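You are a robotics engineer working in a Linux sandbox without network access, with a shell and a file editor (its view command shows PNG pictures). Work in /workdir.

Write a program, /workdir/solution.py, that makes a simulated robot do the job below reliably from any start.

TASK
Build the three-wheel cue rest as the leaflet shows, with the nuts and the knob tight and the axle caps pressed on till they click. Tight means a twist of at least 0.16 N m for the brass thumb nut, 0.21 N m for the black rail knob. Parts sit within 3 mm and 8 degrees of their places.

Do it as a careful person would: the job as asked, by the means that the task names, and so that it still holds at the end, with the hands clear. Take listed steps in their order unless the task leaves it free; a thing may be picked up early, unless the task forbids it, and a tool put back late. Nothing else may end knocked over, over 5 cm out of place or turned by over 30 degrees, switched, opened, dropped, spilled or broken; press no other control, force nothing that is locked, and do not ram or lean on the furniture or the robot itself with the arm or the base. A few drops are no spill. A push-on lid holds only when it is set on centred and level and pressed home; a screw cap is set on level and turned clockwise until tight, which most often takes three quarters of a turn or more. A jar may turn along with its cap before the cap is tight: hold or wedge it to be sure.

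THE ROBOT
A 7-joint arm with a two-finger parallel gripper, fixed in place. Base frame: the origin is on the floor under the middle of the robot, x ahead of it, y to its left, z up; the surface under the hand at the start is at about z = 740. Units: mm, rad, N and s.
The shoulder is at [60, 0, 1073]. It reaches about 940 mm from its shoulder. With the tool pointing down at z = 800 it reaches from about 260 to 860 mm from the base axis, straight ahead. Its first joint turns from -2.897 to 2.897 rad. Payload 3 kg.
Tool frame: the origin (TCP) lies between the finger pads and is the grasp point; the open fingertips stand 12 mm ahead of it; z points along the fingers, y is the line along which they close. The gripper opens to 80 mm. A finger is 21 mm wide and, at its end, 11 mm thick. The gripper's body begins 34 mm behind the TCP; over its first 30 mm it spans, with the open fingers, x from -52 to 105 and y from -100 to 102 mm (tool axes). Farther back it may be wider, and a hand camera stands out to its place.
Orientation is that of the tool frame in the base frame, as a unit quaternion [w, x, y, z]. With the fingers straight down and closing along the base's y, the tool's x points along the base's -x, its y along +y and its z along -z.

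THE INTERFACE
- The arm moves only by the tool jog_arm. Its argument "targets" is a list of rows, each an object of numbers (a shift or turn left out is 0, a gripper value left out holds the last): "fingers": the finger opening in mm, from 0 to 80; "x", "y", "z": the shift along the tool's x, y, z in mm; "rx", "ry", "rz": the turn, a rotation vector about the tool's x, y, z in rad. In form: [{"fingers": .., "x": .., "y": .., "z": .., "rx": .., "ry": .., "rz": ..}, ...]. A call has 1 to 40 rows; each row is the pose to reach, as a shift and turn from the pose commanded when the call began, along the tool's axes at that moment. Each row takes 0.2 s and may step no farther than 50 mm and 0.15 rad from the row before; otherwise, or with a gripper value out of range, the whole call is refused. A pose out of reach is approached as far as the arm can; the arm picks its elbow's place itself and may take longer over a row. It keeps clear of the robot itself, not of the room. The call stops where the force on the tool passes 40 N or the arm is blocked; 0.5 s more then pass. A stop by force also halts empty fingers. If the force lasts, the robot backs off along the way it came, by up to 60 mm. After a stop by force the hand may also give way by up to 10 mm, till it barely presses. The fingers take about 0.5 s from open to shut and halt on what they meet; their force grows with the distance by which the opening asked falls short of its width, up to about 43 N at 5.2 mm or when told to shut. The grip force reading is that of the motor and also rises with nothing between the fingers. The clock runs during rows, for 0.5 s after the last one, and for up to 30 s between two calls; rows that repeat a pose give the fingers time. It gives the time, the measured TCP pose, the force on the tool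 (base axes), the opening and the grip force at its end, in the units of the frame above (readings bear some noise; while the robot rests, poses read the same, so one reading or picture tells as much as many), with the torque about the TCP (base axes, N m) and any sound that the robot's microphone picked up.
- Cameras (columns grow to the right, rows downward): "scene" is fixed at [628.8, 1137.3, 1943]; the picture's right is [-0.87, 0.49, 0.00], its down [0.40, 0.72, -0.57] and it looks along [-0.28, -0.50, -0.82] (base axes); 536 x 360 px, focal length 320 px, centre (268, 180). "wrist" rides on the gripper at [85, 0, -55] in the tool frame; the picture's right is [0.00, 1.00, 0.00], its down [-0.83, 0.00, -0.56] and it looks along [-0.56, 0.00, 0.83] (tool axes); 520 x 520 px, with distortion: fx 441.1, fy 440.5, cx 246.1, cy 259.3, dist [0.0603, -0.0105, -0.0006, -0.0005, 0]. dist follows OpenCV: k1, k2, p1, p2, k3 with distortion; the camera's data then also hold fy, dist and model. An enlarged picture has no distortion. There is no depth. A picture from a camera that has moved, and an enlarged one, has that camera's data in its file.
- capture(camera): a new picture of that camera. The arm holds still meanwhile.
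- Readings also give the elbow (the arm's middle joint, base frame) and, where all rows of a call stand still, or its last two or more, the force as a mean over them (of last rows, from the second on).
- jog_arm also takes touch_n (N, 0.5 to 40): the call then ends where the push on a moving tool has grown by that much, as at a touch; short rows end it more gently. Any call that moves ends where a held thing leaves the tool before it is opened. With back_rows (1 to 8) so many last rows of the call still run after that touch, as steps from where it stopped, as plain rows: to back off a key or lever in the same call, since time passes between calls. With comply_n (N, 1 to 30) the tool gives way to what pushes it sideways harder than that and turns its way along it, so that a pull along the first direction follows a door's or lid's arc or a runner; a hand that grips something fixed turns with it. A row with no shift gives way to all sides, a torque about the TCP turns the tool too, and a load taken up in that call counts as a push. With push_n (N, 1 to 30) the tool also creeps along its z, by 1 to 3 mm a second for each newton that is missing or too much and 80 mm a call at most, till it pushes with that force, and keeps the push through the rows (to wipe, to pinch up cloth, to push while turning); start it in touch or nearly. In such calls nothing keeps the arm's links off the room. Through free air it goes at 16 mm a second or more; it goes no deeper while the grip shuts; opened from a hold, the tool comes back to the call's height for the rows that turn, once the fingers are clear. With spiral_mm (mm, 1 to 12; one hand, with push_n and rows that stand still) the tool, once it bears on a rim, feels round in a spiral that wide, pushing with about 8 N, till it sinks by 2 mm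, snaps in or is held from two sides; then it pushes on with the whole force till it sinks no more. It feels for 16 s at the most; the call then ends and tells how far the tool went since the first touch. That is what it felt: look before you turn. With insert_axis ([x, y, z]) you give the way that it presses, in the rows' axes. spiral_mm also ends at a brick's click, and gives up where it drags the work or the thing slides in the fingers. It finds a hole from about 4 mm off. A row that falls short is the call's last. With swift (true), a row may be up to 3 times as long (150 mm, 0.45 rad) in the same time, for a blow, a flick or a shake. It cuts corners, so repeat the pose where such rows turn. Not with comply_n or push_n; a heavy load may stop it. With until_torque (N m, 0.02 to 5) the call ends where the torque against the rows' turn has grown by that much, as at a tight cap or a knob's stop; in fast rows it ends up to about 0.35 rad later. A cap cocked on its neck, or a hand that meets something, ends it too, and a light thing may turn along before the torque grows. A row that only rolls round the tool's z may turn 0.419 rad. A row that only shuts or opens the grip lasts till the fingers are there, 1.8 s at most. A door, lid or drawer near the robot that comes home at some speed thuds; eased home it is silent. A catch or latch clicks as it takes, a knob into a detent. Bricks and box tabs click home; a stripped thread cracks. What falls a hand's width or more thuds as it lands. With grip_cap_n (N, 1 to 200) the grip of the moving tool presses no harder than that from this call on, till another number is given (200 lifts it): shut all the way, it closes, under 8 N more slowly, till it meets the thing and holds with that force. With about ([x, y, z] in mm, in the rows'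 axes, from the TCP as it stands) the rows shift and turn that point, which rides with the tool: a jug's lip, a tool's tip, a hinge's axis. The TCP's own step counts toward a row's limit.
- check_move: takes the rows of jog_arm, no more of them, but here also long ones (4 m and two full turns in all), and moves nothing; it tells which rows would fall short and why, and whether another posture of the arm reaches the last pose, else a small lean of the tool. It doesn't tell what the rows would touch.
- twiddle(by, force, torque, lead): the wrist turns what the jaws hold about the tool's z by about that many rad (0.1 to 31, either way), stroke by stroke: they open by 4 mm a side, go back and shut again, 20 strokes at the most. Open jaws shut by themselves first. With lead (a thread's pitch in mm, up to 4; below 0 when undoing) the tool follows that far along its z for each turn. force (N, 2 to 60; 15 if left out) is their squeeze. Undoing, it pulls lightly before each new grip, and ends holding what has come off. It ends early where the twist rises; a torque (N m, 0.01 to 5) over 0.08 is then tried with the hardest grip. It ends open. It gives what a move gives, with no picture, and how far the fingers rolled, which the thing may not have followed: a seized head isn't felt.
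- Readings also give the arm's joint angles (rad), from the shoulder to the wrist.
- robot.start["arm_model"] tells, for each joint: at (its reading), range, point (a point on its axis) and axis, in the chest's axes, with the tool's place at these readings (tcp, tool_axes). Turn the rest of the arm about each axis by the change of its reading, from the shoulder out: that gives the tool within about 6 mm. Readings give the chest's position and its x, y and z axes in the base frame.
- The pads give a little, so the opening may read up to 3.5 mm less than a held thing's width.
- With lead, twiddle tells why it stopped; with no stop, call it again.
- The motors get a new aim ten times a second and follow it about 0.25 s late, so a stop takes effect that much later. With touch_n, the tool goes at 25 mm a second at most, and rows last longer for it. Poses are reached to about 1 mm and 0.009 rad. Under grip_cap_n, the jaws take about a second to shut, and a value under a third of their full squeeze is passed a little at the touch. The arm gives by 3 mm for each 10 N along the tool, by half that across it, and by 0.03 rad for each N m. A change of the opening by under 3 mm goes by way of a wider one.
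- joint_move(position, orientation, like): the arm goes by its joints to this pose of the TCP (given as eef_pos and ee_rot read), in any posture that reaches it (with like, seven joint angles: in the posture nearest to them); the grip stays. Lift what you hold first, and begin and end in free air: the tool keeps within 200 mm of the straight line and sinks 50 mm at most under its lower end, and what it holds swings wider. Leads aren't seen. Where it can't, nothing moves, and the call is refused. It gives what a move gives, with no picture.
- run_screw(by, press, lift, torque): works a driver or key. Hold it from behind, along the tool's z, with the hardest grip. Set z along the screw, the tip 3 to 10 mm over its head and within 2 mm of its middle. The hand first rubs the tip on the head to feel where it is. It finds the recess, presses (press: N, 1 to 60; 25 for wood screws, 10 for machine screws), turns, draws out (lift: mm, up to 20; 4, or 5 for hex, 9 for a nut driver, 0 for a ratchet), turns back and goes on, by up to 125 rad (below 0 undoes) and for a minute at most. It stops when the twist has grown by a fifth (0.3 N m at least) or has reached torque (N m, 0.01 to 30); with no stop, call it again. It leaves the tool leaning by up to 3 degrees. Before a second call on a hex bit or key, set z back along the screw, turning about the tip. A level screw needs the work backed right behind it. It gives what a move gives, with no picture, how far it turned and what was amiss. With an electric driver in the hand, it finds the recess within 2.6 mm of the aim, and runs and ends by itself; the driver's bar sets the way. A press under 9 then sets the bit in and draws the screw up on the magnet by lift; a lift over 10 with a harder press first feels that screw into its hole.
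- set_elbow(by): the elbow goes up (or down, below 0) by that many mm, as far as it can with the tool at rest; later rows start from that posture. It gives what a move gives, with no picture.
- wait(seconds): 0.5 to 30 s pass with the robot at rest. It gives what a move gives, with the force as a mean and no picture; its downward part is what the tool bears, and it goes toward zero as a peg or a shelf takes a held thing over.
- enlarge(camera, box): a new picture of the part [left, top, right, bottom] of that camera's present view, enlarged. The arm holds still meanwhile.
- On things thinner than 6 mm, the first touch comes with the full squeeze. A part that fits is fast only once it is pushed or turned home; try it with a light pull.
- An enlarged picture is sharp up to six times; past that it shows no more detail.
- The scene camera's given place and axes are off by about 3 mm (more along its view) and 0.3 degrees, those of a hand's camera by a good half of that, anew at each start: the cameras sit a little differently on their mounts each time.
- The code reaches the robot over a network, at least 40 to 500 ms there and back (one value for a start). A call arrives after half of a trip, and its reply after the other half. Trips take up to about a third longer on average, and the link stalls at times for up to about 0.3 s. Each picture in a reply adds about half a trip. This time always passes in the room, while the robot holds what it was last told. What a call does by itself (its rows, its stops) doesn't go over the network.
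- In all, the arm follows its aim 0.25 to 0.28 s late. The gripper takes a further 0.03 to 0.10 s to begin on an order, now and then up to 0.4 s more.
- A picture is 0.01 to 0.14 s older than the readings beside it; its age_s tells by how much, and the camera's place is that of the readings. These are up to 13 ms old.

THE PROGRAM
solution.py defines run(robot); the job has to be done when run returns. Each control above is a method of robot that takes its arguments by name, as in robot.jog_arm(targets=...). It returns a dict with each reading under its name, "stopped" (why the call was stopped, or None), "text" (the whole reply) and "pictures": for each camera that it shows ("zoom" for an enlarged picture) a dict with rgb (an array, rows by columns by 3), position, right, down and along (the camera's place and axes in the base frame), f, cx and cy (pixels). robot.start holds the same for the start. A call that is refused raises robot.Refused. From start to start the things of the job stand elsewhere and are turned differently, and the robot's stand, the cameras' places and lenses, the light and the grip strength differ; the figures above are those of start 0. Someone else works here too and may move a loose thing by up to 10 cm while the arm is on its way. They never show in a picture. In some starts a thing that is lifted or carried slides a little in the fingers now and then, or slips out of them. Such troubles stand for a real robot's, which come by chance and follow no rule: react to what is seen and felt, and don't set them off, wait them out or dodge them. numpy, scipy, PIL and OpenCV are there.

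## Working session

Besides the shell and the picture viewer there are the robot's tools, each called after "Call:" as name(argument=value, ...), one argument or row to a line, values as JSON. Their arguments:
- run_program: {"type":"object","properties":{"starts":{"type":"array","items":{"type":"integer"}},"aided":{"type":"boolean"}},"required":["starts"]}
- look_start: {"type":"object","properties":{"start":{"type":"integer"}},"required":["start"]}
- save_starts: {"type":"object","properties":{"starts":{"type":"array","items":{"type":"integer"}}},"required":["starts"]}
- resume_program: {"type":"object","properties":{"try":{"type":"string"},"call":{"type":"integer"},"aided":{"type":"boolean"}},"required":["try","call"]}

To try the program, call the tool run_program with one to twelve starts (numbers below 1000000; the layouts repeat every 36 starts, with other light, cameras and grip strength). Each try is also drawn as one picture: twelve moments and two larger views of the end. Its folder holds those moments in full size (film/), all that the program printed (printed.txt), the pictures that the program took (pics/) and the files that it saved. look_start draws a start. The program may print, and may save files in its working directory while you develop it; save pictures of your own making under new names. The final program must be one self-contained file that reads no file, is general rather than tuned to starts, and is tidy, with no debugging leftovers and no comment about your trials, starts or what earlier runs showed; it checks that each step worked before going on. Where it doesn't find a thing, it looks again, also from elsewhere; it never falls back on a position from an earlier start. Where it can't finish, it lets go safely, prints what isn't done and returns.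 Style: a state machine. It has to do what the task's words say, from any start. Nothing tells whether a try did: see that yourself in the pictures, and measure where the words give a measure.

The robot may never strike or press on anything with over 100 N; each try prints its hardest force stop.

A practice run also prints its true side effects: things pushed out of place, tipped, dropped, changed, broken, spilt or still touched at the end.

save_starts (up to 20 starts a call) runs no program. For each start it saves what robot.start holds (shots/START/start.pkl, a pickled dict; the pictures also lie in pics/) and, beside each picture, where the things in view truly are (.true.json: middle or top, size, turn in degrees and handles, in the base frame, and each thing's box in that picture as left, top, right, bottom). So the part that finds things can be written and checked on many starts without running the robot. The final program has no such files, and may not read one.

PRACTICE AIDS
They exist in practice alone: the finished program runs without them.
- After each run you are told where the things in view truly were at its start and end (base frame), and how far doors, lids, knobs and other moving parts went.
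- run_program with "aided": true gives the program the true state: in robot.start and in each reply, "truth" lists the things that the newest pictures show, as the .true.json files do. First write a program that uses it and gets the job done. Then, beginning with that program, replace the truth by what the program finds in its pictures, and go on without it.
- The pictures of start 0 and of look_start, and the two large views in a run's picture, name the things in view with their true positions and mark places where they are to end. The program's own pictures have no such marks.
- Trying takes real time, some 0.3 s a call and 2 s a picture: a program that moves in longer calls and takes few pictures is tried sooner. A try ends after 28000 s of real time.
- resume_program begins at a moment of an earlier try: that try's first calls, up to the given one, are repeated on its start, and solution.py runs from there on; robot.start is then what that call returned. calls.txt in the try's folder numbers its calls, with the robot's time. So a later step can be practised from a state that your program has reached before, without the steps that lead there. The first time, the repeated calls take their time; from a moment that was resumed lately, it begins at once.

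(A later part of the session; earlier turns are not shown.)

```bash
cd /workdir && cat dev/log_tail.py dev/lg dev/ed.py dev/t_plan.py dev/common.py dev/build.py
```

```text
# ---- development logging
import time, pickle, traceback, sys
np.set_printoptions(precision=2, suppress=True, linewidth=200)
LOG = open('log.txt', 'w'); T0 = time.time(); CUR = {'clock': 0, 'truth': {}, 'n': 0, 'calls': 0}
def log(*a): print(f"{time.time()-T0:5.0f} {CUR['clock']:5.0f} #{CUR['calls']}", *a, file=LOG, flush=True)
_print = print
def print(*a, **k):
    if 'file' not in k: log('PRINT', *a)
    _print(*a, **k)
STD = ('stops so far', 'clock', 'eef_pos', 'ee_rot', 'joint', 'elbow', 'chest', 'wrist_force', 'moment', 'grip', 'mean', 'truth')
class Spy:
    def __init__(s, r): s.r = r; s.start = r.start; s.Refused = r.Refused
    def note(s, o, k):
        CUR['clock'] = o['clock']
        x = [l[:110].split(';')[0] for l in o['text'].split('\n') if l and not l.startswith(STD)]
        if x: log('      ', {a: b for a, b in k.items() if a != 'targets'}, x, o['wrist_force'], o['grip_width'])
        return o
    def jog_arm(s, **k): CUR['calls'] += 1; return s.note(s.r.jog_arm(**k), k)
    def wait(s, **k): CUR['calls'] += 1; return s.note(s.r.wait(**k), k)
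    def check_move(s, **k):
        CUR['calls'] += 1; o = s.r.check_move(**k)
        if 'would fall short' in o: log('       check_move', o['would fall short'][:120])
        return o
    def enlarge(s, **k):
        CUR['calls'] += 1; o = s.r.enlarge(**k); CUR['truth'] = o.get('truth') or []; return o
def true_near(kind, p):
    ts = [t for t in CUR['truth'] if t['name'].endswith(kind.name.split()[-1])]
    if not ts: return 'no truth'
    t = min(ts, key=lambda t: np.linalg.norm(t['centre'] - p))
    return f"truth d {np.array(t['centre']) - p} tilt {t.get('tilt')}"
def box_mid(kind, T):
    if kind is ARM: return apply(T, [0, 0, 12.5])
    return T[:3, 3]
def overlay(name, shape, T, views, hidden):
    ims = []
    for v in views[-3:]:
        im = np.clip(v.rgb[..., ::-1] * 1.35, 0, 255).astype(np.uint8).copy()
        o = Outline(v, shape, T, hidden); off, tr, sp = o.match(.15)
        for (u, w), t in zip(o.pixels, tr): cv2.circle(im, (int(u*16+.5), int(w*16+.5)), 20, (0, 255, 0) if t > .3 else (0, 0, 255), -1, cv2.LINE_AA, 4)
        ims.append(cv2.resize(im, (520, 520)))
    cv2.imwrite(f"d{CUR['calls']:04d}_{name.replace(' ', '')}.jpg", np.hstack(ims), [1, 80])
REC = []
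def vmeta(v): return dict(call=v.call, given=v.given, focal=v.focal, centre=v.centre, opening=v.opening)
_enlarge = Eyes.enlarge
def enlarge(self, box):
    v = _enlarge(self, box); v.call = CUR['calls']; v.truth = CUR['truth']; return v
Eyes.enlarge = enlarge
def record(what, kind, views, **k):
    b = CUR['b']; m = b.eyes.mount
    with open('rec.pkl', 'ab') as f:
        pickle.dump(dict(what=what, kind=kind.name if kind else None, views=[vmeta(v) for v in views], mount=(m.given, m.error, m.scale),
                         frame=b.bench.frame, board=b.bench.board, fitted=[s.fitted for s in b.steps], step=b.steps.index(b.step),
                         tool=b.arm.pose, held=b.held, truth=CUR['truth'], **k), f)
_locate = locate
def locate(kind, views, near, hidden):
    T = _locate(kind, views, near, hidden); ag = agreement(kind.shape, T, views, hidden)
    log('    locate', kind.name, T[:3, 3], 'tilt %.0f' % np.degrees(slant(T[:3, 2])), 'ag', ag, 'spot', (near - T)[:2, 3], true_near(kind, box_mid(kind, T)) if ag.mean() > .2 else '')
    record('locate', kind, views, near=near, out=T)
    if kind is CUR['b'].step.kind: overlay('loc_' + kind.name, kind.shape, T, views, hidden)
    return T
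_in_hand = in_hand
def in_hand(kind, view, held, hidden):
    H = _in_hand(kind, view, held, hidden); T = view.tool @ H
    log('    in_hand', H[:3, 3], 'moved', (H - held)[:3, 3], 'axis', H[:2, 2], 'ag', agreement(kind.shape, T, [view], hidden), 'w', view.opening, true_near(kind, box_mid(kind, T)))
    record('in_hand', kind, [view], near=held, out=H); overlay('hand_' + kind.name, kind.shape, T, [view], hidden)
    return H
_on_peg = on_peg
def on_peg(kind, views, seat, hidden):
    T = _on_peg(kind, views, seat, hidden)
    log('    on_peg', difference(seat, T), 'ag', agreement(kind.shape, T, views, hidden), true_near(kind, box_mid(kind, T)))
    record('on_peg', kind, views, near=seat, out=T); overlay('peg_' + kind.name, kind.shape, T, views, hidden)
    return T
_las = Builder.look_at_seat
def look_at_seat(self):
    F = self.bench.frame; S = self.bench.seat(self.step); v = _las(self)
    log('    frame', difference(F, self.bench.frame)[[0, 1, 5]] * [1, 1, 100], 'seat', (self.bench.seat(self.step) - S)[:2, 3], 'ag', agreement(FRAME, self.bench.frame, [v], self.hidden(frame=False)),
        *(('base', difference(self.step.base.seat, self.step.base.fitted)[[0, 1, 5]] * [1, 1, 100]) if self.step.base else ()))
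    record('seat', self.step.kind, [v], near=F)
    return v
Builder.look_at_seat = look_at_seat
_height = Builder.height
def height(self):
    h = _height(self)
    if CUR.get('h') != CUR['calls']: log('    height %.2f' % h, 'xy', (self.arm.pose @ self.held - self.bench.seat(self.step))[:2, 3], 'F', self.arm.force)
    CUR['h'] = CUR['calls']; return h
Builder.height = height
_grasps = Planner.grasps
def grasps(self):
    for g in _grasps(self):
        log('    grasp w', g.width, g.opening, 'yaw %.2f lean %.2f' % (posture(g.tool)[0], slant(-g.tool[:3, 2])), 'held', g.held[:3, 3], g.held[:2, 2], 'r %.0f' % np.hypot(*(g.tool[:2, 3] - SHOULDER[:2])))
        yield g
Planner.grasps = grasps
def traced(name):
    f = getattr(Builder, name)
    def g(self):
        log(name.upper(), self.steps.index(self.step), self.step.kind.name, 'hitches', self.step.hitches)
        if name == 'choose' and self.bench:
            with open('state.pkl', 'ab') as fh:
                m = self.eyes.mount
                pickle.dump(dict(call=CUR['calls'], mount=(m.given, m.error, m.scale), offset=self.arm.offset, frame=self.bench.frame, board=self.bench.board, leaflet=CUR.get('leaflet'),
                                 steps=[(s.fitted, s.fast, s.done) for s in self.steps], loose=[(p.kind.name, p.pose) for p in self.bench.loose]), fh)
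            if CUR.get('stop') and CUR['stop'](self): return None
        r = f(self)
        if name in ('survey', 'search'):
            log('   ', dict(Counter(p.kind.name for p in self.bench.loose)), self.eyes.mount.error[:3, 3], self.eyes.mount.scale, self.arm.offset)
        return r
    setattr(Builder, name, g)
for n in 'find_frame survey choose search inspect pick drag carry lay_down insert screw tighten check recover give_up finish'.split():
    if hasattr(Builder, n): traced(n)
_lay = Bench.lay_out
def lay_out(self, board, leaflet): CUR['leaflet'] = leaflet; _lay(self, board, leaflet)
Bench.lay_out = lay_out
def run(robot):
    b = CUR['b'] = Builder(Spy(robot))
    try:
        CUR.get('main', Builder.work)(b)
    except Exception:
        log(traceback.format_exc()); raise
    log('END', sum(s.done for s in b.steps), 'hitches', [s.hitches for s in b.steps], 'cpu %.0f' % time.process_time())
#!/bin/bash
# usage: lg run_dir [from_call] [to_call]
grep -v "\['stops so far[^']*'\]" runs/$1/log.txt | sed -e "s/'stops so far[^']*', //; s/the force on the tool changed by as much as was asked/touch/; s/the torque grew by the amount asked/torque/; s/stopped in row/r/; s/  */ /g" | awk -v a=${2:-0} -v b=${3:-99999} '{n=substr($3,2)+0; if (n>=a && n<=b) {$1="";$2="";print substr($0,3,230)}}'
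import glob
def sub(a,b,path=None):
    hits=[p for p in ([path] if path else sorted(glob.glob('/workdir/src/*.py'))) if a in open(p).read()]
    assert len(hits)==1 and open(hits[0]).read().count(a)==1,(hits,a)
    s=open(hits[0]).read(); open(hits[0],'w').write(s.replace(a,b))
def cut(a,z,b):
    """replace from a up to (not including) z"""
    hits=[p for p in sorted(glob.glob('/workdir/src/*.py')) if a in open(p).read()]
    assert len(hits)==1 and open(hits[0]).read().count(a)==1,(hits,a)
    s=open(hits[0]).read(); i=s.index(a); j=s.index(z,i+1) if z else len(s); open(hits[0],'w').write(s[:i]+b+s[j:])
import sys
sys.path.insert(0,'/workdir/dev')
from common import *
from multiprocessing import Pool
cv2.setNumThreads(1)
def scene(s):
    import os
    f=f'/workdir/tmp/scene{s}.pkl'
    P,m,tr,F,B=loaded(s); B,Lf,sv=pickle.load(open(f'/workdir/tmp/lay{s}.pkl','rb'))
    b=Bench(F,leaflet_steps()); b.lay_out(B,Lf); byname={k.name:k for k in KINDS.values()}
    b.loose=[Part(byname[k],T) for k,T in sv]
    if not os.path.exists(f):
        groups={}; out=[]
        for i,(l,p,t) in enumerate(P):
            if l[0]=='part' and P[i-1][0]==l: groups.setdefault(l[1:3],[]).append(p)
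        for (name,c),ps in groups.items():
            k=KIND(name); part=min(b.loose,key=lambda p:np.linalg.norm(p.pose[:2,3]-c[:2])); vs=[mk(p,m) for p in ps]
            T=locate(k,vs,part.pose,behind([(FRAME,F)])); t=[t for t in tr if t['name']==name and tuple(t['centre'])==c][0]
            out.append((k.name,T,agreement(k.shape,T,vs,behind([(FRAME,F)])),t))
        pickle.dump(out,open(f,'wb'))
    return b,[(byname[k],T,ag,t) for k,T,ag,t in pickle.load(open(f,'rb'))]
def one(s):
    b,ms=scene(s); lines=[]
    for step in b.steps:
        k=step.kind
        parts=sorted([p for p in b.loose if p.kind is k],key=lambda p:0)
        if not parts: step.fitted=inverse(b.frame)@b.seat(step); lines.append(f'{s} no {k.name}'); continue
        p=parts[0]; mm=[m for m in ms if m[0] is k and np.linalg.norm(m[1][:2,3]-p.pose[:2,3])<15]
        if mm: _,T,ag,t=mm[0]
        else:
            T=p.pose.copy(); T[2,3]=0; T[2,3]=b.ground.widened(3)[b.ground.cells(T[:3,3])]-k.bottom(T); ag=None; t={}
        b.measured(p,k,k.upright(T),[1]); t0=time.time(); pl=Planner(b,step,p); g=next(pl.grasps(),None); dt=time.time()-t0
        tl=np.degrees(slant(p.pose[:3,2]))
        if g is None: lines.append(f'{s} {k.name} NO GRASP tilt {tl:.0f} {dt:.1f}s at {apply(inverse(b.board),T[:3,3])}')
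        else:
            direct=pl.can_mount(g.held,g.width); odd=not direct or g.opening-g.width<12 or slant(-g.tool[:3,2])>.1 or dt>2 or abs(tl-min(t.get('tilt',0),180-t.get('tilt',0) if k.two_sided else 180))>4
            x=''
            if not direct:
                L=next(pl.layings(g.held,g.width,T[:3,3]),None)
                x='NO LAYING' if L is None else f'lay tilt {np.degrees(slant(k.upright(L@g.held)[:3,2])):.0f} fall {k.bottom(L@g.held)-BOARD:.1f} at {apply(inverse(b.board),(L@g.held)[:3,3]).round()}'
            else:
                seat,gap=next(pl.seatings(k.upright(g.held,-UP),g.width)); x=f'gap {gap:.1f}'
            if odd: lines.append(f"{s} {k.name} tilt {tl:.0f}/{t.get('tilt')} r {np.hypot(*(T[:2,3]-SHOULDER[:2])):.0f} direct {direct} w {g.width}+{g.opening-g.width} toollean {slant(-g.tool[:3,2]):.2f} elev {g.tool[2,1]:.2f} lean {lean_in_hand(k.upright(g.held,-UP)):.2f} H {g.held[:3,3].round(1)} {dt:.1f}s {x}")
        b.loose.remove(p); step.fitted=inverse(b.frame)@b.seat(step)
    return lines
if __name__=='__main__':
    for l in Pool(2).map(one,[int(a) for a in sys.argv[1:]] or sorted(DATA)): print(*l,sep='\n')
import sys,pickle,json,glob,time
sys.path.insert(0,'/workdir/dev')
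from lib import *
np.set_printoptions(precision=3,suppress=True,linewidth=170)
def draw(view,shape,T,hidden=None,im=None,reach=.15):
    if im is None: im=np.clip(view.rgb[...,::-1]*1.4,0,255).astype(np.uint8).copy()
    o=Outline(view,shape,T,hidden); off,tr,sp=o.match(reach)
    for (u,v),t in zip(o.pixels,tr): cv2.circle(im,(int(u*16+.5),int(v*16+.5)),20,(0,255,0) if t>.3 else (0,0,255),-1,cv2.LINE_AA,4)
    return im
def sheet(ims,cols,path,size=None):
    if size: ims=[cv2.resize(i,(size,size),interpolation=cv2.INTER_AREA) for i in ims]
    ims=list(ims)
    while len(ims)%cols: ims.append(ims[0]*0)
    cv2.imwrite(path,np.vstack([np.hstack(ims[i:i+cols]) for i in range(0,len(ims),cols)]))
def load_view(png,mount):
    p=json.load(open(png.replace('.png','.json'))); p['rgb']=cv2.imread(png)[...,::-1]; return View(p,mount)
def default_mount():
    R=np.array([[0,1,0],[-.8273,0,-.5618],[-.5618,0,.8273]]).T
    return Mount(pose(Rotation.from_matrix(R).as_matrix(),[85.1,0,-55.5]))
DATA={int(p.split('start')[1].split('/')[0]):p for p in sorted(glob.glob('/workdir/runs/01[2-9]_start*/data.pkl'))}
def load(s):
    pics,given,clock=pickle.load(open(DATA[s],'rb')); m=Mount(given); out=[]; truth={}
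    for lab,p,tr,tcp in pics:
        out.append((lab,p,tcp))
        for t in tr: truth[(t['name'],tuple(t['centre']))]=t
    return out,m,list(truth.values())
def mk(p,m):
    p=dict(p); p['rgb']=cv2.imdecode(p['rgb'],1); return View(p,m)
def bgr(v,g=1.3): return np.clip(v.rgb[...,::-1]*g,0,255).astype(np.uint8).copy()
def loaded(s):
    P,m,tr=load(s); m.error,m.scale,F,B=pickle.load(open('/workdir/tmp/cal.pkl','rb'))[s]
    return P,m,tr,F,B
def mk(p,m,op=80):
    p=dict(p); p['rgb']=cv2.imdecode(p['rgb'],1); return View(p,m,op)
KINDS=dict(arm=ARM,bar=BAR,washer=WASHER,spacer=SPACER,wheel=WHEEL,cap=CAP,nut=NUT,knob=KNOB)
def KIND(n):
    for k,v in KINDS.items():
        if n.endswith(k): return v
import sys,glob
s=''.join(open(f).read() for f in sorted(glob.glob('/workdir/src/*.py')))
open('/workdir/dev/lib.py','w').write(s)
for t in sys.argv[1:]: s+='\n'+open(t).read()
open('/workdir/solution.py','w').write(s.rstrip()+'\n')
```

```bash
cd /workdir && dev/lg 016_start18 | tail -75
```

```text
#910 check_move row 12, 13, 14, 15 (row 12: joint 1, 3, 7 at its end (1 is at the shoulder); short by 27.0 mm and 3.316 rad; another pos
#911 check_move row 13, 14, 15, 16 (row 13: joint 1, 3, 7 at its end (1 is at the shoulder); short by 27.0 mm and 3.229 rad; another pos
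#912 check_move row 13, 14, 15, 16 (row 13: joint 1, 7 at its end (1 is at the shoulder); short by 27.0 mm and 3.142 rad; another postur
#912 PRINT spacer: there is no place to look from
#912 RECOVER 9 spacer hitches 10
#915 CHOOSE 9 spacer hitches 10
#915 INSPECT 9 spacer hitches 10
#916 check_move row 13, 14, 15, 16, 17 (row 13: joint 1, 3, 7 at its end (1 is at the shoulder); short by 23.0 mm and 3.072 rad; another
#917 check_move row 13, 14, 15, 16, 17, 18 (row 13: joint 3, 7 at its end (1 is at the shoulder); short by 24.0 mm and 3.107 rad; anothe
#918 check_move row 13, 14, 15, 16, 17, 18 (row 13: joint 7 at its end (1 is at the shoulder); short by 22.0 mm and 3.089 rad; another p
#919 check_move row 13, 14, 15, 16, 17 (row 13: joint 3, 7 at its end (1 is at the shoulder); short by 23.0 mm and 3.037 rad; another po
#920 check_move row 13, 14, 15, 16, 17, 18 (row 13: joint 3, 7 at its end (1 is at the shoulder); short by 23.0 mm and 3.089 rad; anothe
#921 check_move row 13, 14, 15, 16, 17, 18 (row 13: joint 7 at its end (1 is at the shoulder); short by 15.0 mm and 2.129 rad; another p
#922 check_move row 13, 14, 15, 16, 17 (row 13: joint 1, 3, 7 at its end (1 is at the shoulder); short by 25.0 mm and 3.072 rad; another
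#923 check_move row 13, 14, 15, 16, 17, 18 (row 13: joint 3, 7 at its end (1 is at the shoulder); short by 24.0 mm and 3.142 rad; anothe
#924 check_move row 13, 14, 15, 16, 17, 18 (row 13: joint 3, 7 at its end (1 is at the shoulder); short by 24.0 mm and 3.089 rad; anothe
#925 check_move row 12, 13, 14, 15, 16, 17, 18 (row 12: joint 3, 7 at its end (1 is at the shoulder); short by 23.0 mm and 3.037 rad; an
#926 check_move row 13, 14, 15, 16, 17, 18, 19 (row 13: joint 3, 7 at its end (1 is at the shoulder); short by 22.0 mm and 2.95 rad; ano
#927 check_move row 13, 14, 15, 16, 17, 18, 19 (row 13: joint 7 at its end (1 is at the shoulder); short by 20.0 mm and 2.932 rad; anoth
#928 check_move row 13, 14, 15, 16 (row 13: joint 1, 3, 7 at its end (1 is at the shoulder); short by 27.0 mm and 3.299 rad; another pos
#929 check_move row 14, 15, 16, 17 (row 14: joint 1, 7 at its end (1 is at the shoulder); short by 28.0 mm and 3.194 rad; another postur
#930 check_move row 14, 15, 16, 17 (row 14: joint 1, 7 at its end (1 is at the shoulder); short by 26.0 mm and 3.142 rad; another postur
#931 check_move row 13, 14, 15, 16, 17 (row 13: joint 3, 7 at its end (1 is at the shoulder); short by 23.0 mm and 3.037 rad; another po
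#932 check_move row 13, 14, 15, 16, 17, 18 (row 13: joint 3, 7 at its end (1 is at the shoulder); short by 23.0 mm and 3.054 rad; anothe
#933 check_move row 13, 14, 15, 16, 17, 18 (row 13: joint 2, 7 at its end (1 is at the shoulder); short by 16.0 mm and 2.112 rad; anothe
#934 check_move row 13, 14, 15, 16, 17, 18 (row 13: joint 3, 7 at its end (1 is at the shoulder); short by 24.0 mm and 3.246 rad; anothe
#935 check_move row 14, 15, 16, 17, 18, 19 (row 14: joint 1, 3, 7 at its end (1 is at the shoulder); short by 24.0 mm and 3.142 rad; ano
#936 check_move row 14, 15, 16, 17, 18, 19 (row 14: joint 1, 3, 7 at its end (1 is at the shoulder); short by 24.0 mm and 3.107 rad; ano
#937 check_move row 13, 14, 15, 16, 17, 18, 19 (row 13: joint 3, 7 at its end (1 is at the shoulder); short by 21.0 mm and 2.985 rad; an
#938 check_move row 14, 15, 16, 17, 18, 19, 20 (row 14: joint 3, 7 at its end (1 is at the shoulder); short by 20.0 mm and 2.897 rad; an
#939 check_move row 14, 15, 16, 17, 18, 19, 20 (row 14: joint 2, 7 at its end (1 is at the shoulder); short by 15.0 mm and 1.955 rad; an
#940 check_move row 13, 14, 15, 16, 17, 18, 19 (row 13: joint 3, 7 at its end (1 is at the shoulder); short by 22.0 mm and 3.037 rad; an
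#941 check_move row 14, 15, 16, 17, 18, 19, 20 (row 14: joint 3, 7 at its end (1 is at the shoulder); short by 22.0 mm and 2.95 rad; ano
#942 check_move row 14, 15, 16, 17, 18, 19, 20 (row 14: joint 7 at its end (1 is at the shoulder); short by 20.0 mm and 2.95 rad; anothe
#943 check_move row 12, 13, 14, 15 (row 12: joint 1, 3, 7 at its end (1 is at the shoulder); short by 27.0 mm and 3.316 rad; another pos
#944 check_move row 13, 14, 15, 16 (row 13: joint 1, 3, 7 at its end (1 is at the shoulder); short by 27.0 mm and 3.229 rad; another pos
#945 check_move row 13, 14, 15, 16 (row 13: joint 1, 7 at its end (1 is at the shoulder); short by 27.0 mm and 3.142 rad; another postur
#945 PRINT spacer: there is no place to look from
#945 RECOVER 9 spacer hitches 11
#948 CHOOSE 9 spacer hitches 11
#948 INSPECT 9 spacer hitches 11
#949 check_move row 13, 14, 15, 16, 17 (row 13: joint 1, 3, 7 at its end (1 is at the shoulder); short by 23.0 mm and 3.072 rad; another
#950 check_move row 13, 14, 15, 16, 17, 18 (row 13: joint 3, 7 at its end (1 is at the shoulder); short by 24.0 mm and 3.107 rad; anothe
#951 check_move row 13, 14, 15, 16, 17, 18 (row 13: joint 7 at its end (1 is at the shoulder); short by 22.0 mm and 3.089 rad; another p
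#952 check_move row 13, 14, 15, 16, 17 (row 13: joint 3, 7 at its end (1 is at the shoulder); short by 23.0 mm and 3.037 rad; another po
#953 check_move row 13, 14, 15, 16, 17, 18 (row 13: joint 3, 7 at its end (1 is at the shoulder); short by 23.0 mm and 3.089 rad; anothe
#954 check_move row 13, 14, 15, 16, 17, 18 (row 13: joint 7 at its end (1 is at the shoulder); short by 15.0 mm and 2.129 rad; another p
#955 check_move row 13, 14, 15, 16, 17 (row 13: joint 1, 3, 7 at its end (1 is at the shoulder); short by 25.0 mm and 3.072 rad; another
#956 check_move row 13, 14, 15, 16, 17, 18 (row 13: joint 3, 7 at its end (1 is at the shoulder); short by 24.0 mm and 3.142 rad; anothe
#957 check_move row 13, 14, 15, 16, 17, 18 (row 13: joint 3, 7 at its end (1 is at the shoulder); short by 24.0 mm and 3.089 rad; anothe
#958 check_move row 12, 13, 14, 15, 16, 17, 18 (row 12: joint 3, 7 at its end (1 is at the shoulder); short by 23.0 mm and 3.037 rad; an
#959 check_move row 13, 14, 15, 16, 17, 18, 19 (row 13: joint 3, 7 at its end (1 is at the shoulder); short by 22.0 mm and 2.95 rad; ano
#960 check_move row 13, 14, 15, 16, 17, 18, 19 (row 13: joint 7 at its end (1 is at the shoulder); short by 20.0 mm and 2.932 rad; anoth
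#961 check_move row 13, 14, 15, 16 (row 13: joint 1, 3, 7 at its end (1 is at the shoulder); short by 27.0 mm and 3.299 rad; another pos
#962 check_move row 14, 15, 16, 17 (row 14: joint 1, 7 at its end (1 is at the shoulder); short by 28.0 mm and 3.194 rad; another postur
#963 check_move row 14, 15, 16, 17 (row 14: joint 1, 7 at its end (1 is at the shoulder); short by 26.0 mm and 3.142 rad; another postur
#964 check_move row 13, 14, 15, 16, 17 (row 13: joint 3, 7 at its end (1 is at the shoulder); short by 23.0 mm and 3.037 rad; another po
#965 check_move row 13, 14, 15, 16, 17, 18 (row 13: joint 3, 7 at its end (1 is at the shoulder); short by 23.0 mm and 3.054 rad; anothe
#966 check_move row 13, 14, 15, 16, 17, 18 (row 13: joint 2, 7 at its end (1 is at the shoulder); short by 16.0 mm and 2.112 rad; anothe
#967 check_move row 13, 14, 15, 16, 17, 18 (row 13: joint 3, 7 at its end (1 is at the shoulder); short by 24.0 mm and 3.246 rad; anothe
#968 check_move row 14, 15, 16, 17, 18, 19 (row 14: joint 1, 3, 7 at its end (1 is at the shoulder); short by 24.0 mm and 3.142 rad; ano
#969 check_move row 14, 15, 16, 17, 18, 19 (row 14: joint 1, 3, 7 at its end (1 is at the shoulder); short by 24.0 mm and 3.107 rad; ano
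#970 check_move row 13, 14, 15, 16, 17, 18, 19 (row 13: joint 3, 7 at its end (1 is at the shoulder); short by 21.0 mm and 2.985 rad; an
#971 check_move row 14, 15, 16, 17, 18, 19, 20 (row 14: joint 3, 7 at its end (1 is at the shoulder); short by 20.0 mm and 2.897 rad; an
#972 check_move row 14, 15, 16, 17, 18, 19, 20 (row 14: joint 2, 7 at its end (1 is at the shoulder); short by 15.0 mm and 1.955 rad; an
#973 check_move row 13, 14, 15, 16, 17, 18, 19 (row 13: joint 3, 7 at its end (1 is at the shoulder); short by 22.0 mm and 3.037 rad; an
#974 check_move row 14, 15, 16, 17, 18, 19, 20 (row 14: joint 3, 7 at its end (1 is at the shoulder); short by 22.0 mm and 2.95 rad; ano
#975 check_move row 14, 15, 16, 17, 18, 19, 20 (row 14: joint 7 at its end (1 is at the shoulder); short by 20.0 mm and 2.95 rad; anothe
#976 check_move row 12, 13, 14, 15 (row 12: joint 1, 3, 7 at its end (1 is at the shoulder); short by 27.0 mm and 3.316 rad; another pos
#977 check_move row 13, 14, 15, 16 (row 13: joint 1, 3, 7 at its end (1 is at the shoulder); short by 27.0 mm and 3.229 rad; another pos
#978 check_move row 13, 14, 15, 16 (row 13: joint 1, 7 at its end (1 is at the shoulder); short by 27.0 mm and 3.142 rad; another postur
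#978 PRINT spacer: there is no place to look from
#978 GIVE_UP 9 spacer hitches 12
#978 PRINT Not done: 3 x spacer, 3 x wheel, 3 x axle cap, 1 x clamp bar, 1 x rail knob
#980 END 9 hitches [0, 0, 0, 0, 0, 0, 0, 0, 0, 12, 0, 0, 0, 0, 0, 0, 0, 0, 0, 0] cpu 92
```

```bash
cd /workdir && dev/lg 016_start10 | tail -100 | cut -c1-200
```

```text
#464 check_move row 12, 13, 14 (row 12: joint 2, 7 at its end (1 is at the shoulder); short by 5.0 mm and 1.798 rad; another posture of
#465 check_move row 13, 14 (row 13: joint 7 at its end (1 is at the shoulder); short by 6.0 mm and 1.571 rad; another posture of the arm
#466 check_move row 13, 14, 15 (row 13: joint 7 at its end (1 is at the shoulder); short by 6.0 mm and 1.71 rad; another posture of the
#467 check_move row 13, 14, 15 (row 13: joint 7 at its end (1 is at the shoulder); short by 5.0 mm and 1.728 rad; another posture of the
#468 check_move row 13, 14 (row 13: joint 2, 7 at its end (1 is at the shoulder); short by 4.0 mm and 1.693 rad; another posture of the
#469 check_move row 13, 14, 15 (row 13: joint 7 at its end (1 is at the shoulder); short by 5.0 mm and 1.85 rad; another posture of the
#470 check_move row 13, 14, 15 (row 13: joint 7 at its end (1 is at the shoulder); short by 5.0 mm and 1.833 rad; another posture of the
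#471 check_move row 12, 13, 14, 15 (row 12: joint 7 at its end (1 is at the shoulder); short by 5.0 mm and 1.85 rad; another posture of
#472 check_move row 13, 14, 15, 16 (row 13: joint 7 at its end (1 is at the shoulder); short by 5.0 mm and 1.676 rad; another posture of
#473 check_move row 13, 14, 15, 16 (row 13: joint 7 at its end (1 is at the shoulder); short by 4.0 mm and 1.693 rad; another posture of
#474 check_move row 12 (row 12: joint 7 at its end (1 is at the shoulder); short by 5.0 mm and 1.745 rad; another posture of the arm rea
#475 check_move row 13 (row 13: joint 2, 7 at its end (1 is at the shoulder); short by 5.0 mm and 1.763 rad; another posture of the arm
#476 check_move row 13 (row 13: joint 2, 7 at its end (1 is at the shoulder); short by 14.0 mm and 1.763 rad; another posture of the arm
#477 check_move row 13, 14 (row 13: joint 7 at its end (1 is at the shoulder); short by 4.0 mm and 1.466 rad; another posture of the arm
#478 check_move row 13, 14, 15 (row 13: joint 7 at its end (1 is at the shoulder); short by 4.0 mm and 1.623 rad; another posture of the
#479 check_move row 13, 14, 15 (row 13: joint 7 at its end (1 is at the shoulder); short by 4.0 mm and 1.641 rad; another posture of the
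#480 check_move row 14, 15 (row 14: joint 2, 7 at its end (1 is at the shoulder); short by 4.0 mm and 1.728 rad; another posture of the
#481 check_move row 14, 15, 16 (row 14: joint 2, 7 at its end (1 is at the shoulder); short by 4.0 mm and 1.85 rad; another posture of t
#482 check_move row 14, 15, 16 (row 14: joint 2, 7 at its end (1 is at the shoulder); short by 4.0 mm and 1.833 rad; another posture of
#483 check_move row 12, 13, 14, 15 (row 12: joint 7 at its end (1 is at the shoulder); short by 4.0 mm and 1.745 rad; another posture of
#484 check_move row 13, 14, 15, 16 (row 13: joint 7 at its end (1 is at the shoulder); short by 5.0 mm and 1.606 rad; another posture of
#485 check_move row 13, 14, 15, 16 (row 13: joint 7 at its end (1 is at the shoulder); short by 4.0 mm and 1.606 rad; another posture of
#486 check_move row 12, 13, 14, 15 (row 12: joint 2, 7 at its end (1 is at the shoulder); short by 4.0 mm and 1.85 rad; another posture
#487 check_move row 13, 14, 15, 16 (row 13: joint 2, 7 at its end (1 is at the shoulder); short by 3.0 mm and 1.71 rad; another posture
#488 check_move row 13, 14, 15, 16 (row 13: joint 2, 7 at its end (1 is at the shoulder); short by 4.0 mm and 1.693 rad; another posture
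#489 check_move row 13 (row 13: joint 7 at its end (1 is at the shoulder); short by 5.0 mm and 1.693 rad; another posture of the arm rea
#490 check_move row 14 (row 14: joint 7 at its end (1 is at the shoulder); short by 5.0 mm and 1.693 rad; another posture of the arm rea
#491 check_move row 14 (row 14: joint 7 at its end (1 is at the shoulder); short by 14.0 mm and 1.693 rad; another posture of the arm re
#491 PRINT washer: there is no place to look from
#491 RECOVER 3 washer hitches 10
#494 CHOOSE 3 washer hitches 10
#494 INSPECT 3 washer hitches 10
#495 check_move row 12, 13 (row 12: joint 7 at its end (1 is at the shoulder); short by 5.0 mm and 1.658 rad; another posture of the arm
#496 check_move row 12, 13, 14 (row 12: joint 7 at its end (1 is at the shoulder); short by 5.0 mm and 1.798 rad; another posture of the
#497 check_move row 12, 13, 14 (row 12: joint 2, 7 at its end (1 is at the shoulder); short by 5.0 mm and 1.798 rad; another posture of
#498 check_move row 13, 14 (row 13: joint 7 at its end (1 is at the shoulder); short by 6.0 mm and 1.571 rad; another posture of the arm
#499 check_move row 13, 14, 15 (row 13: joint 7 at its end (1 is at the shoulder); short by 6.0 mm and 1.71 rad; another posture of the
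#500 check_move row 13, 14, 15 (row 13: joint 7 at its end (1 is at the shoulder); short by 5.0 mm and 1.728 rad; another posture of the
#501 check_move row 13, 14 (row 13: joint 2, 7 at its end (1 is at the shoulder); short by 4.0 mm and 1.693 rad; another posture of the
#502 check_move row 13, 14, 15 (row 13: joint 7 at its end (1 is at the shoulder); short by 5.0 mm and 1.85 rad; another posture of the
#503 check_move row 13, 14, 15 (row 13: joint 7 at its end (1 is at the shoulder); short by 5.0 mm and 1.833 rad; another posture of the
#504 check_move row 12, 13, 14, 15 (row 12: joint 7 at its end (1 is at the shoulder); short by 5.0 mm and 1.85 rad; another posture of
#505 check_move row 13, 14, 15, 16 (row 13: joint 7 at its end (1 is at the shoulder); short by 5.0 mm and 1.676 rad; another posture of
#506 check_move row 13, 14, 15, 16 (row 13: joint 7 at its end (1 is at the shoulder); short by 4.0 mm and 1.693 rad; another posture of
#507 check_move row 12 (row 12: joint 7 at its end (1 is at the shoulder); short by 5.0 mm and 1.745 rad; another posture of the arm rea
#508 check_move row 13 (row 13: joint 2, 7 at its end (1 is at the shoulder); short by 5.0 mm and 1.763 rad; another posture of the arm
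#509 check_move row 13 (row 13: joint 2, 7 at its end (1 is at the shoulder); short by 14.0 mm and 1.763 rad; another posture of the arm
#510 check_move row 13, 14 (row 13: joint 7 at its end (1 is at the shoulder); short by 4.0 mm and 1.466 rad; another posture of the arm
#511 check_move row 13, 14, 15 (row 13: joint 7 at its end (1 is at the shoulder); short by 4.0 mm and 1.623 rad; another posture of the
#512 check_move row 13, 14, 15 (row 13: joint 7 at its end (1 is at the shoulder); short by 4.0 mm and 1.641 rad; another posture of the
#513 check_move row 14, 15 (row 14: joint 2, 7 at its end (1 is at the shoulder); short by 4.0 mm and 1.728 rad; another posture of the
#514 check_move row 14, 15, 16 (row 14: joint 2, 7 at its end (1 is at the shoulder); short by 4.0 mm and 1.85 rad; another posture of t
#515 check_move row 14, 15, 16 (row 14: joint 2, 7 at its end (1 is at the shoulder); short by 4.0 mm and 1.833 rad; another posture of
#516 check_move row 12, 13, 14, 15 (row 12: joint 7 at its end (1 is at the shoulder); short by 4.0 mm and 1.745 rad; another posture of
#517 check_move row 13, 14, 15, 16 (row 13: joint 7 at its end (1 is at the shoulder); short by 5.0 mm and 1.606 rad; another posture of
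#518 check_move row 13, 14, 15, 16 (row 13: joint 7 at its end (1 is at the shoulder); short by 4.0 mm and 1.606 rad; another posture of
#519 check_move row 12, 13, 14, 15 (row 12: joint 2, 7 at its end (1 is at the shoulder); short by 4.0 mm and 1.85 rad; another posture
#520 check_move row 13, 14, 15, 16 (row 13: joint 2, 7 at its end (1 is at the shoulder); short by 3.0 mm and 1.71 rad; another posture
#521 check_move row 13, 14, 15, 16 (row 13: joint 2, 7 at its end (1 is at the shoulder); short by 4.0 mm and 1.693 rad; another posture
#522 check_move row 13 (row 13: joint 7 at its end (1 is at the shoulder); short by 5.0 mm and 1.693 rad; another posture of the arm rea
#523 check_move row 14 (row 14: joint 7 at its end (1 is at the shoulder); short by 5.0 mm and 1.693 rad; another posture of the arm rea
#524 check_move row 14 (row 14: joint 7 at its end (1 is at the shoulder); short by 14.0 mm and 1.693 rad; another posture of the arm re
#524 PRINT washer: there is no place to look from
#524 RECOVER 3 washer hitches 11
#527 CHOOSE 3 washer hitches 11
#527 INSPECT 3 washer hitches 11
#528 check_move row 12, 13 (row 12: joint 7 at its end (1 is at the shoulder); short by 5.0 mm and 1.658 rad; another posture of the arm
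#529 check_move row 12, 13, 14 (row 12: joint 7 at its end (1 is at the shoulder); short by 5.0 mm and 1.798 rad; another posture of the
#530 check_move row 12, 13, 14 (row 12: joint 2, 7 at its end (1 is at the shoulder); short by 5.0 mm and 1.798 rad; another posture of
#531 check_move row 13, 14 (row 13: joint 7 at its end (1 is at the shoulder); short by 6.0 mm and 1.571 rad; another posture of the arm
#532 check_move row 13, 14, 15 (row 13: joint 7 at its end (1 is at the shoulder); short by 6.0 mm and 1.71 rad; another posture of the
#533 check_move row 13, 14, 15 (row 13: joint 7 at its end (1 is at the shoulder); short by 5.0 mm and 1.728 rad; another posture of the
#534 check_move row 13, 14 (row 13: joint 2, 7 at its end (1 is at the shoulder); short by 4.0 mm and 1.693 rad; another posture of the
#535 check_move row 13, 14, 15 (row 13: joint 7 at its end (1 is at the shoulder); short by 5.0 mm and 1.85 rad; another posture of the
#536 check_move row 13, 14, 15 (row 13: joint 7 at its end (1 is at the shoulder); short by 5.0 mm and 1.833 rad; another posture of the
#537 check_move row 12, 13, 14, 15 (row 12: joint 7 at its end (1 is at the shoulder); short by 5.0 mm and 1.85 rad; another posture of
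#538 check_move row 13, 14, 15, 16 (row 13: joint 7 at its end (1 is at the shoulder); short by 5.0 mm and 1.676 rad; another posture of
#539 check_move row 13, 14, 15, 16 (row 13: joint 7 at its end (1 is at the shoulder); short by 4.0 mm and 1.693 rad; another posture of
#540 check_move row 12 (row 12: joint 7 at its end (1 is at the shoulder); short by 5.0 mm and 1.745 rad; another posture of the arm rea
#541 check_move row 13 (row 13: joint 2, 7 at its end (1 is at the shoulder); short by 5.0 mm and 1.763 rad; another posture of the arm
#542 check_move row 13 (row 13: joint 2, 7 at its end (1 is at the shoulder); short by 14.0 mm and 1.763 rad; another posture of the arm
#543 check_move row 13, 14 (row 13: joint 7 at its end (1 is at the shoulder); short by 4.0 mm and 1.466 rad; another posture of the arm
#544 check_move row 13, 14, 15 (row 13: joint 7 at its end (1 is at the shoulder); short by 4.0 mm and 1.623 rad; another posture of the
#545 check_move row 13, 14, 15 (row 13: joint 7 at its end (1 is at the shoulder); short by 4.0 mm and 1.641 rad; another posture of the
#546 check_move row 14, 15 (row 14: joint 2, 7 at its end (1 is at the shoulder); short by 4.0 mm and 1.728 rad; another posture of the
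#547 check_move row 14, 15, 16 (row 14: joint 2, 7 at its end (1 is at the shoulder); short by 4.0 mm and 1.85 rad; another posture of t
#548 check_move row 14, 15, 16 (row 14: joint 2, 7 at its end (1 is at the shoulder); short by 4.0 mm and 1.833 rad; another posture of
#549 check_move row 12, 13, 14, 15 (row 12: joint 7 at its end (1 is at the shoulder); short by 4.0 mm and 1.745 rad; another posture of
#550 check_move row 13, 14, 15, 16 (row 13: joint 7 at its end (1 is at the shoulder); short by 5.0 mm and 1.606 rad; another posture of
#551 check_move row 13, 14, 15, 16 (row 13: joint 7 at its end (1 is at the shoulder); short by 4.0 mm and 1.606 rad; another posture of
#552 check_move row 12, 13, 14, 15 (row 12: joint 2, 7 at its end (1 is at the shoulder); short by 4.0 mm and 1.85 rad; another posture
#553 check_move row 13, 14, 15, 16 (row 13: joint 2, 7 at its end (1 is at the shoulder); short by 3.0 mm and 1.71 rad; another posture
#554 check_move row 13, 14, 15, 16 (row 13: joint 2, 7 at its end (1 is at the shoulder); short by 4.0 mm and 1.693 rad; another posture
#555 check_move row 13 (row 13: joint 7 at its end (1 is at the shoulder); short by 5.0 mm and 1.693 rad; another posture of the arm rea
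#556 check_move row 14 (row 14: joint 7 at its end (1 is at the shoulder); short by 5.0 mm and 1.693 rad; another posture of the arm rea
#557 check_move row 14 (row 14: joint 7 at its end (1 is at the shoulder); short by 14.0 mm and 1.693 rad; another posture of the arm re
#557 PRINT washer: there is no place to look from
#557 GIVE_UP 3 washer hitches 12
#557 PRINT Not done: 3 x washer, 3 x thumb nut, 3 x spacer, 3 x wheel, 3 x axle cap, 1 x clamp bar, 1 x rail knob
#559 END 3 hitches [1, 1, 0, 12, 0, 0, 0, 0, 0, 0, 0, 0, 0, 0, 0, 0, 0, 0, 0, 0] cpu 42
```

```bash
cd /workdir && for r in 016_start10 016_start18; do n=$(grep -n "check_move" runs/$r/log.txt | head -3 | cut -d: -f1 | tr '\n' ' '); echo $r $n; done; dev/lg 016_start10 0 200 | grep -v "check_move" | cut -c1-170 | tail -62; head -c 600 runs/016_start10/calls.txt; grep -n -m2 -A1 "^ *16[0-9]\b" runs/016_start10/calls.txt | cut -c1-400
```

```text
016_start10 70 71 72
016_start18 35 36 37
#50 {} ['r 9: the held thing left the tool'] [0.0, 1.9, -3.1] 0.0
#50 PRINT slide arm: the arm was stopped on its way
#50 RECOVER 0 slide arm hitches 1
#54 CHOOSE 0 slide arm hitches 1
#54 SEARCH 0 slide arm hitches 1
#60 {'slide arm': 3, 'wheel': 3, 'clamp bar': 1, 'rail knob': 1, 'thumb nut': 3, 'axle cap': 3, 'spacer': 3, 'washer': 3} [ 0.43 -2.03 1.45] 1.0003617916356318 [-0.24 -0.
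#60 CHOOSE 0 slide arm hitches 1
#60 INSPECT 0 slide arm hitches 1
#68 locate slide arm [279.44 643.38 753.96] tilt 1 ag [0.47 0.53] spot [0.88 0.59] truth d [-0.58 0.36 -0.46] tilt 0
#68 PICK 0 slide arm hitches 1
#68 grasp w 20 32 yaw 1.12 lean 0.10 held [-15. 0. 11.3] [-0.01 -0.12] r 672
#78 in_hand [-15.43 -0.16 11.7 ] moved [-0.21 -0.16 -0.15] axis [-0.01 -0.1 ] ag [0.58] w 19.0 truth d [-0.43 -0.26 0.47] tilt 0
#78 CARRY 0 slide arm hitches 1
#80 INSERT 0 slide arm hitches 1
#82 frame [-0.01 0.45 -0.15] seat [-0.39 0.38] ag [0.52]
#84 in_hand [-15.5 -0.27 11.61] moved [-0.07 -0.11 -0.09] axis [-0.01 -0.1 ] ag [0.58] w 19.0 truth d [ 0.71 -0.04 0.52] tilt 1
#86 {'touch_n': 4} ['r 12: touch'] [-0.5, 0.3, 0.4] 19.0
#86 height 0.00 xy [0.15 0.39] F [-0.5 0.3 0.4]
#89 CHECK 0 slide arm hitches 1
#93 frame [ 0.06 -0.5 0.13] seat [ 0.45 -0.36] ag [0.55]
#93 on_peg [-0.12 -0.38 -1.2 -0. -0.01 0. ] ag [0.67] truth d [-0.13 0.32 0.68] tilt 0
#93 CHOOSE 0 slide arm hitches 1
#93 INSPECT 1 slide arm hitches 0
#101 locate slide arm [ 52.57 643.61 743.91] tilt 1 ag [0.53 0.69] spot [ 1.8 -4.3] truth d [ 0.33 -0.38 0.6 ] tilt 0
#101 PICK 1 slide arm hitches 0
#101 grasp w 20 32 yaw 1.95 lean 0.02 held [24. 0. 9.99] [0. 0.] r 634
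#110 in_hand [24.56 -0.33 9.91] moved [ 0.22 -0.33 -0.49] axis [ 0.01 -0.01] ag [0.56] w 19.3 truth d [-0.28 -0.03 0.88] tilt 0
#110 CARRY 1 slide arm hitches 0
#112 INSERT 1 slide arm hitches 0
#114 frame [-0.45 -0.31 -0.1 ] seat [-0.04 -0.52] ag [0.47]
#116 in_hand [24.89 -0.32 10.24] moved [0.33 0.01 0.33] axis [ 0.03 -0.01] ag [0.6] w 19.3 truth d [ 0.06 1.08 -0.22] tilt 2
#118 height 1.58 xy [0.37 0.21] F [-0.1 -1.1 2.6]
#120 {} ['r 3: the held thing left the tool'] [-0.6, -0.8, 3.4] 31.0
#120 PRINT slide arm: the arm was stopped on its way
#120 RECOVER 1 slide arm hitches 1
#124 CHOOSE 1 slide arm hitches 1
#124 CHECK 1 slide arm hitches 1
#128 frame [ 0.14 0.2 -0.25] seat [0.1 0.28] ag [0.47]
#128 on_peg [-0.47 0.03 -0.15 0. -0.01 0. ] ag [0.49] truth d [-0.41 1.19 -0.33] tilt 0
#128 CHOOSE 1 slide arm hitches 1
#128 INSPECT 2 slide arm hitches 0
#136 locate slide arm [190.98 714.09 753.63] tilt 1 ag [0.48 0.54] spot [-0.35 -0.68] truth d [-0.13 -0.26 -0.13] tilt 0
#136 PICK 2 slide arm hitches 0
#136 grasp w 20 32 yaw 0.89 lean 0.02 held [15. -0. 9.22] [-0. -0.] r 736
#145 in_hand [15.32 -0.37 8.63] moved [ 0.24 -0.37 0.08] axis [-0. 0.01] ag [0.59] w 19.0 truth d [-0.11 0.11 0.4 ] tilt 0
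#145 CARRY 2 slide arm hitches 0
#147 INSERT 2 slide arm hitches 0
#149 frame [ 0.46 -0.16 0.37] seat [0.49 0.41] ag [0.43]
#151 in_hand [15.39 -0.45 8.72] moved [ 0.07 -0.08 0.09] axis [0. 0.01] ag [0.61] w 19.0 truth d [-0.41 0.16 0.46] tilt 1
#153 {'touch_n': 4} ['r 12: touch'] [-0.7, 0.3, 0.6] 19.0
#153 height -0.03 xy [ 0.08 -0.35] F [-0.7 0.3 0.6]
#156 CHECK 2 slide arm hitches 0
#160 frame [-0.06 0.39 -0.03] seat [-0.32 0.22] ag [0.48]
#160 on_peg [ 2.72 -0.42 -1.29 -0. 0.02 -0. ] ag [0.42] truth d [-2.25 0.58 0.8 ] tilt 0
#164 frame [-0.21 0.51 0.43] seat [-0.45 0.45] ag [0.5]
#164 on_peg [ 0.76 -0.81 -0.59 -0.01 -0. -0. ] ag [0.54 0.56] truth d [ 0.38 -0.19 0.1 ] tilt 0
#164 CHOOSE 2 slide arm hitches 0
#164 INSPECT 3 washer hitches 0
#194 PRINT washer: there is no place to look from
#194 RECOVER 3 washer hitches 1
#197 CHOOSE 3 washer hitches 1
#197 INSPECT 3 washer hitches 1
1 2.5 s jog_arm
2 2.7 s enlarge
3 5.0 s jog_arm
4 5.3 s enlarge
5 7.0 s check_move
6 9.6 s jog_arm
7 9.9 s enlarge
8 10.3 s enlarge
9 10.7 s enlarge
10 11.1 s enlarge
11 11.5 s check_move
12 13.8 s jog_arm
13 14.1 s enlarge
14 14.5 s enlarge
15 14.9 s enlarge
16 15.3 s enlarge
17 15.7 s check_move
18 18.3 s jog_arm
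19 18.5 s enlarge
20 18.9 s enlarge
21 19.3 s enlarge
22 19.7 s enlarge
23 20.1 s check_move
24 25.3 s jog_arm
25 25.6 s enlarge
26 26.0 s check_move
27 29.9 s jog_arm
28 30.2 s enlarge
29 30.6 s check_move
30 35.8 s jog_arm
31 36.0 s enlarge
32 43.3 s check_move
33 46.4 s jog_arm
3160:160 229.5 s enlarge
161:161 230.4 s check_move
162-162 233.7 s jog_arm
```

```bash
cd /workdir && for r in 016_start18 016_start1; do grep -n "PRINT" runs/$r/log.txt | grep -v "no place to look" | cut -c1-150; done; dev/lg 016_start1 | grep -n -B22 -A8 "force on the tool" | cut -c1-190 | head -60
```

```text
775: 1585  1019 #978 PRINT Not done: 3 x spacer, 3 x wheel, 3 x axle cap, 1 x clamp bar, 1 x rail knob
397: 1405   861 #844 PRINT Not done: 3 x spacer, 3 x wheel, 3 x axle cap, 1 x clamp bar, 1 x rail knob
```

```bash
cd /workdir && grep -n "PRINT" runs/016_start18/log.txt | head -3; dev/lg 016_start18 | grep -n -i "40 N\|passed\|force" | head; dev/lg 016_start18 | grep -n "TIGHTEN" ; dev/lg 016_start18 250 345 | cut -c1-170
```

```text
440: 1298   914 #681 PRINT spacer: there is no place to look from
477: 1336   929 #714 PRINT spacer: there is no place to look from
514: 1372   940 #747 PRINT spacer: there is no place to look from
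142:#350 {} ['r 1: the force on the tool passed its limit at 40 N (the readings are from after the stop)'] [0.5, 0.6, -0.1] 24.5
140:#341 TIGHTEN 6 thumb nut hitches 0
170:#450 TIGHTEN 7 thumb nut hitches 0
198:#550 TIGHTEN 8 thumb nut hitches 0
#254 {'touch_n': 4} ['r 7: touch'] [-0.5, 0.2, 0.1] 18.7
#254 height 2.21 xy [0.84 0.76] F [-0.5 0.2 0.1]
#257 CHECK 5 washer hitches 0
#261 frame [ 0.25 0.32 -0.01] seat [0.24 0.31] ag [0.53]
#261 on_peg [-0.36 -0.2 0.4 -0.01 -0.01 -0. ] ag [0.62] truth d [ 0.71 1.6 -0.36] tilt 0
#261 CHOOSE 5 washer hitches 0
#261 INSPECT 6 thumb nut hitches 0
#269 locate thumb nut [618.52 -91.99 756.49] tilt 0 ag [0.53 0.46] spot [ 6.79 -3.99] truth d [ 0.48 0.99 -0.49] tilt 0
#269 PICK 6 thumb nut hitches 0
#269 grasp w 26 38 yaw 0.69 lean 0.00 held [0. 0. 8.6] [-0. -0.] r 566
#278 in_hand [ 0.65 -0.14 8.96] moved [-0.03 -0.14 0.55] axis [ 0. -0.] ag [0.49] w 24.4 truth d [0.05 0.87 0.46] tilt 0
#278 CARRY 6 thumb nut hitches 0
#280 INSERT 6 thumb nut hitches 0
#282 frame [ 0.16 -0.37 0.1 ] seat [ 0.16 -0.45] ag [0.49]
#284 in_hand [ 1.01 -0.18 9.76] moved [ 0.36 -0.04 0.8 ] axis [-0.01 -0. ] ag [0.37] w 24.7 truth d [0.25 1.54 0.46] tilt 0
#289 {'touch_n': 4} ['r 5: touch'] [0.7, -0.8, -1.7] 24.7
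#289 height 5.80 xy [-0.33 -0.7 ] F [ 0.7 -0.8 -1.7]
#289 SCREW 6 thumb nut hitches 0
#293 frame [0.42 0.87 0.61] seat [0.42 0.38] ag [0.39]
#293 on_peg [ 0.2 0.2 5.78 0. 0.01 -0. ] ag [0.45] truth d [-0.01 0.82 -0.3 ] tilt 0
#312 frame [ 0.51 0.01 -0.27] seat [0.51 0.22] ag [0.45]
#312 on_peg [ 0.12 0.26 3.42 -0. 0.01 0. ] ag [0.49] truth d [-0.6 0.66 0.06] tilt 0
#329 frame [ 0.82 0.16 -0.1 ] seat [0.81 0.24] ag [0.47]
#329 on_peg [ 0.48 0.28 0.93 -0. 0. 0. ] ag [0.46] truth d [-0.06 0.44 0.56] tilt 0
#337 {'until_torque': 0.08} ['r 10: torque'] [0.2, -0.8, -1.1] 24.4
#341 frame [ 0.29 0.61 -0.41] seat [0.29 0.94] ag [0.49]
#341 on_peg [ 0.5 0.12 -0.35 0. 0. 0. ] ag [0.46] truth d [-0.32 0.34 -0.16] tilt 0
#341 TIGHTEN 6 thumb nut hitches 0
```

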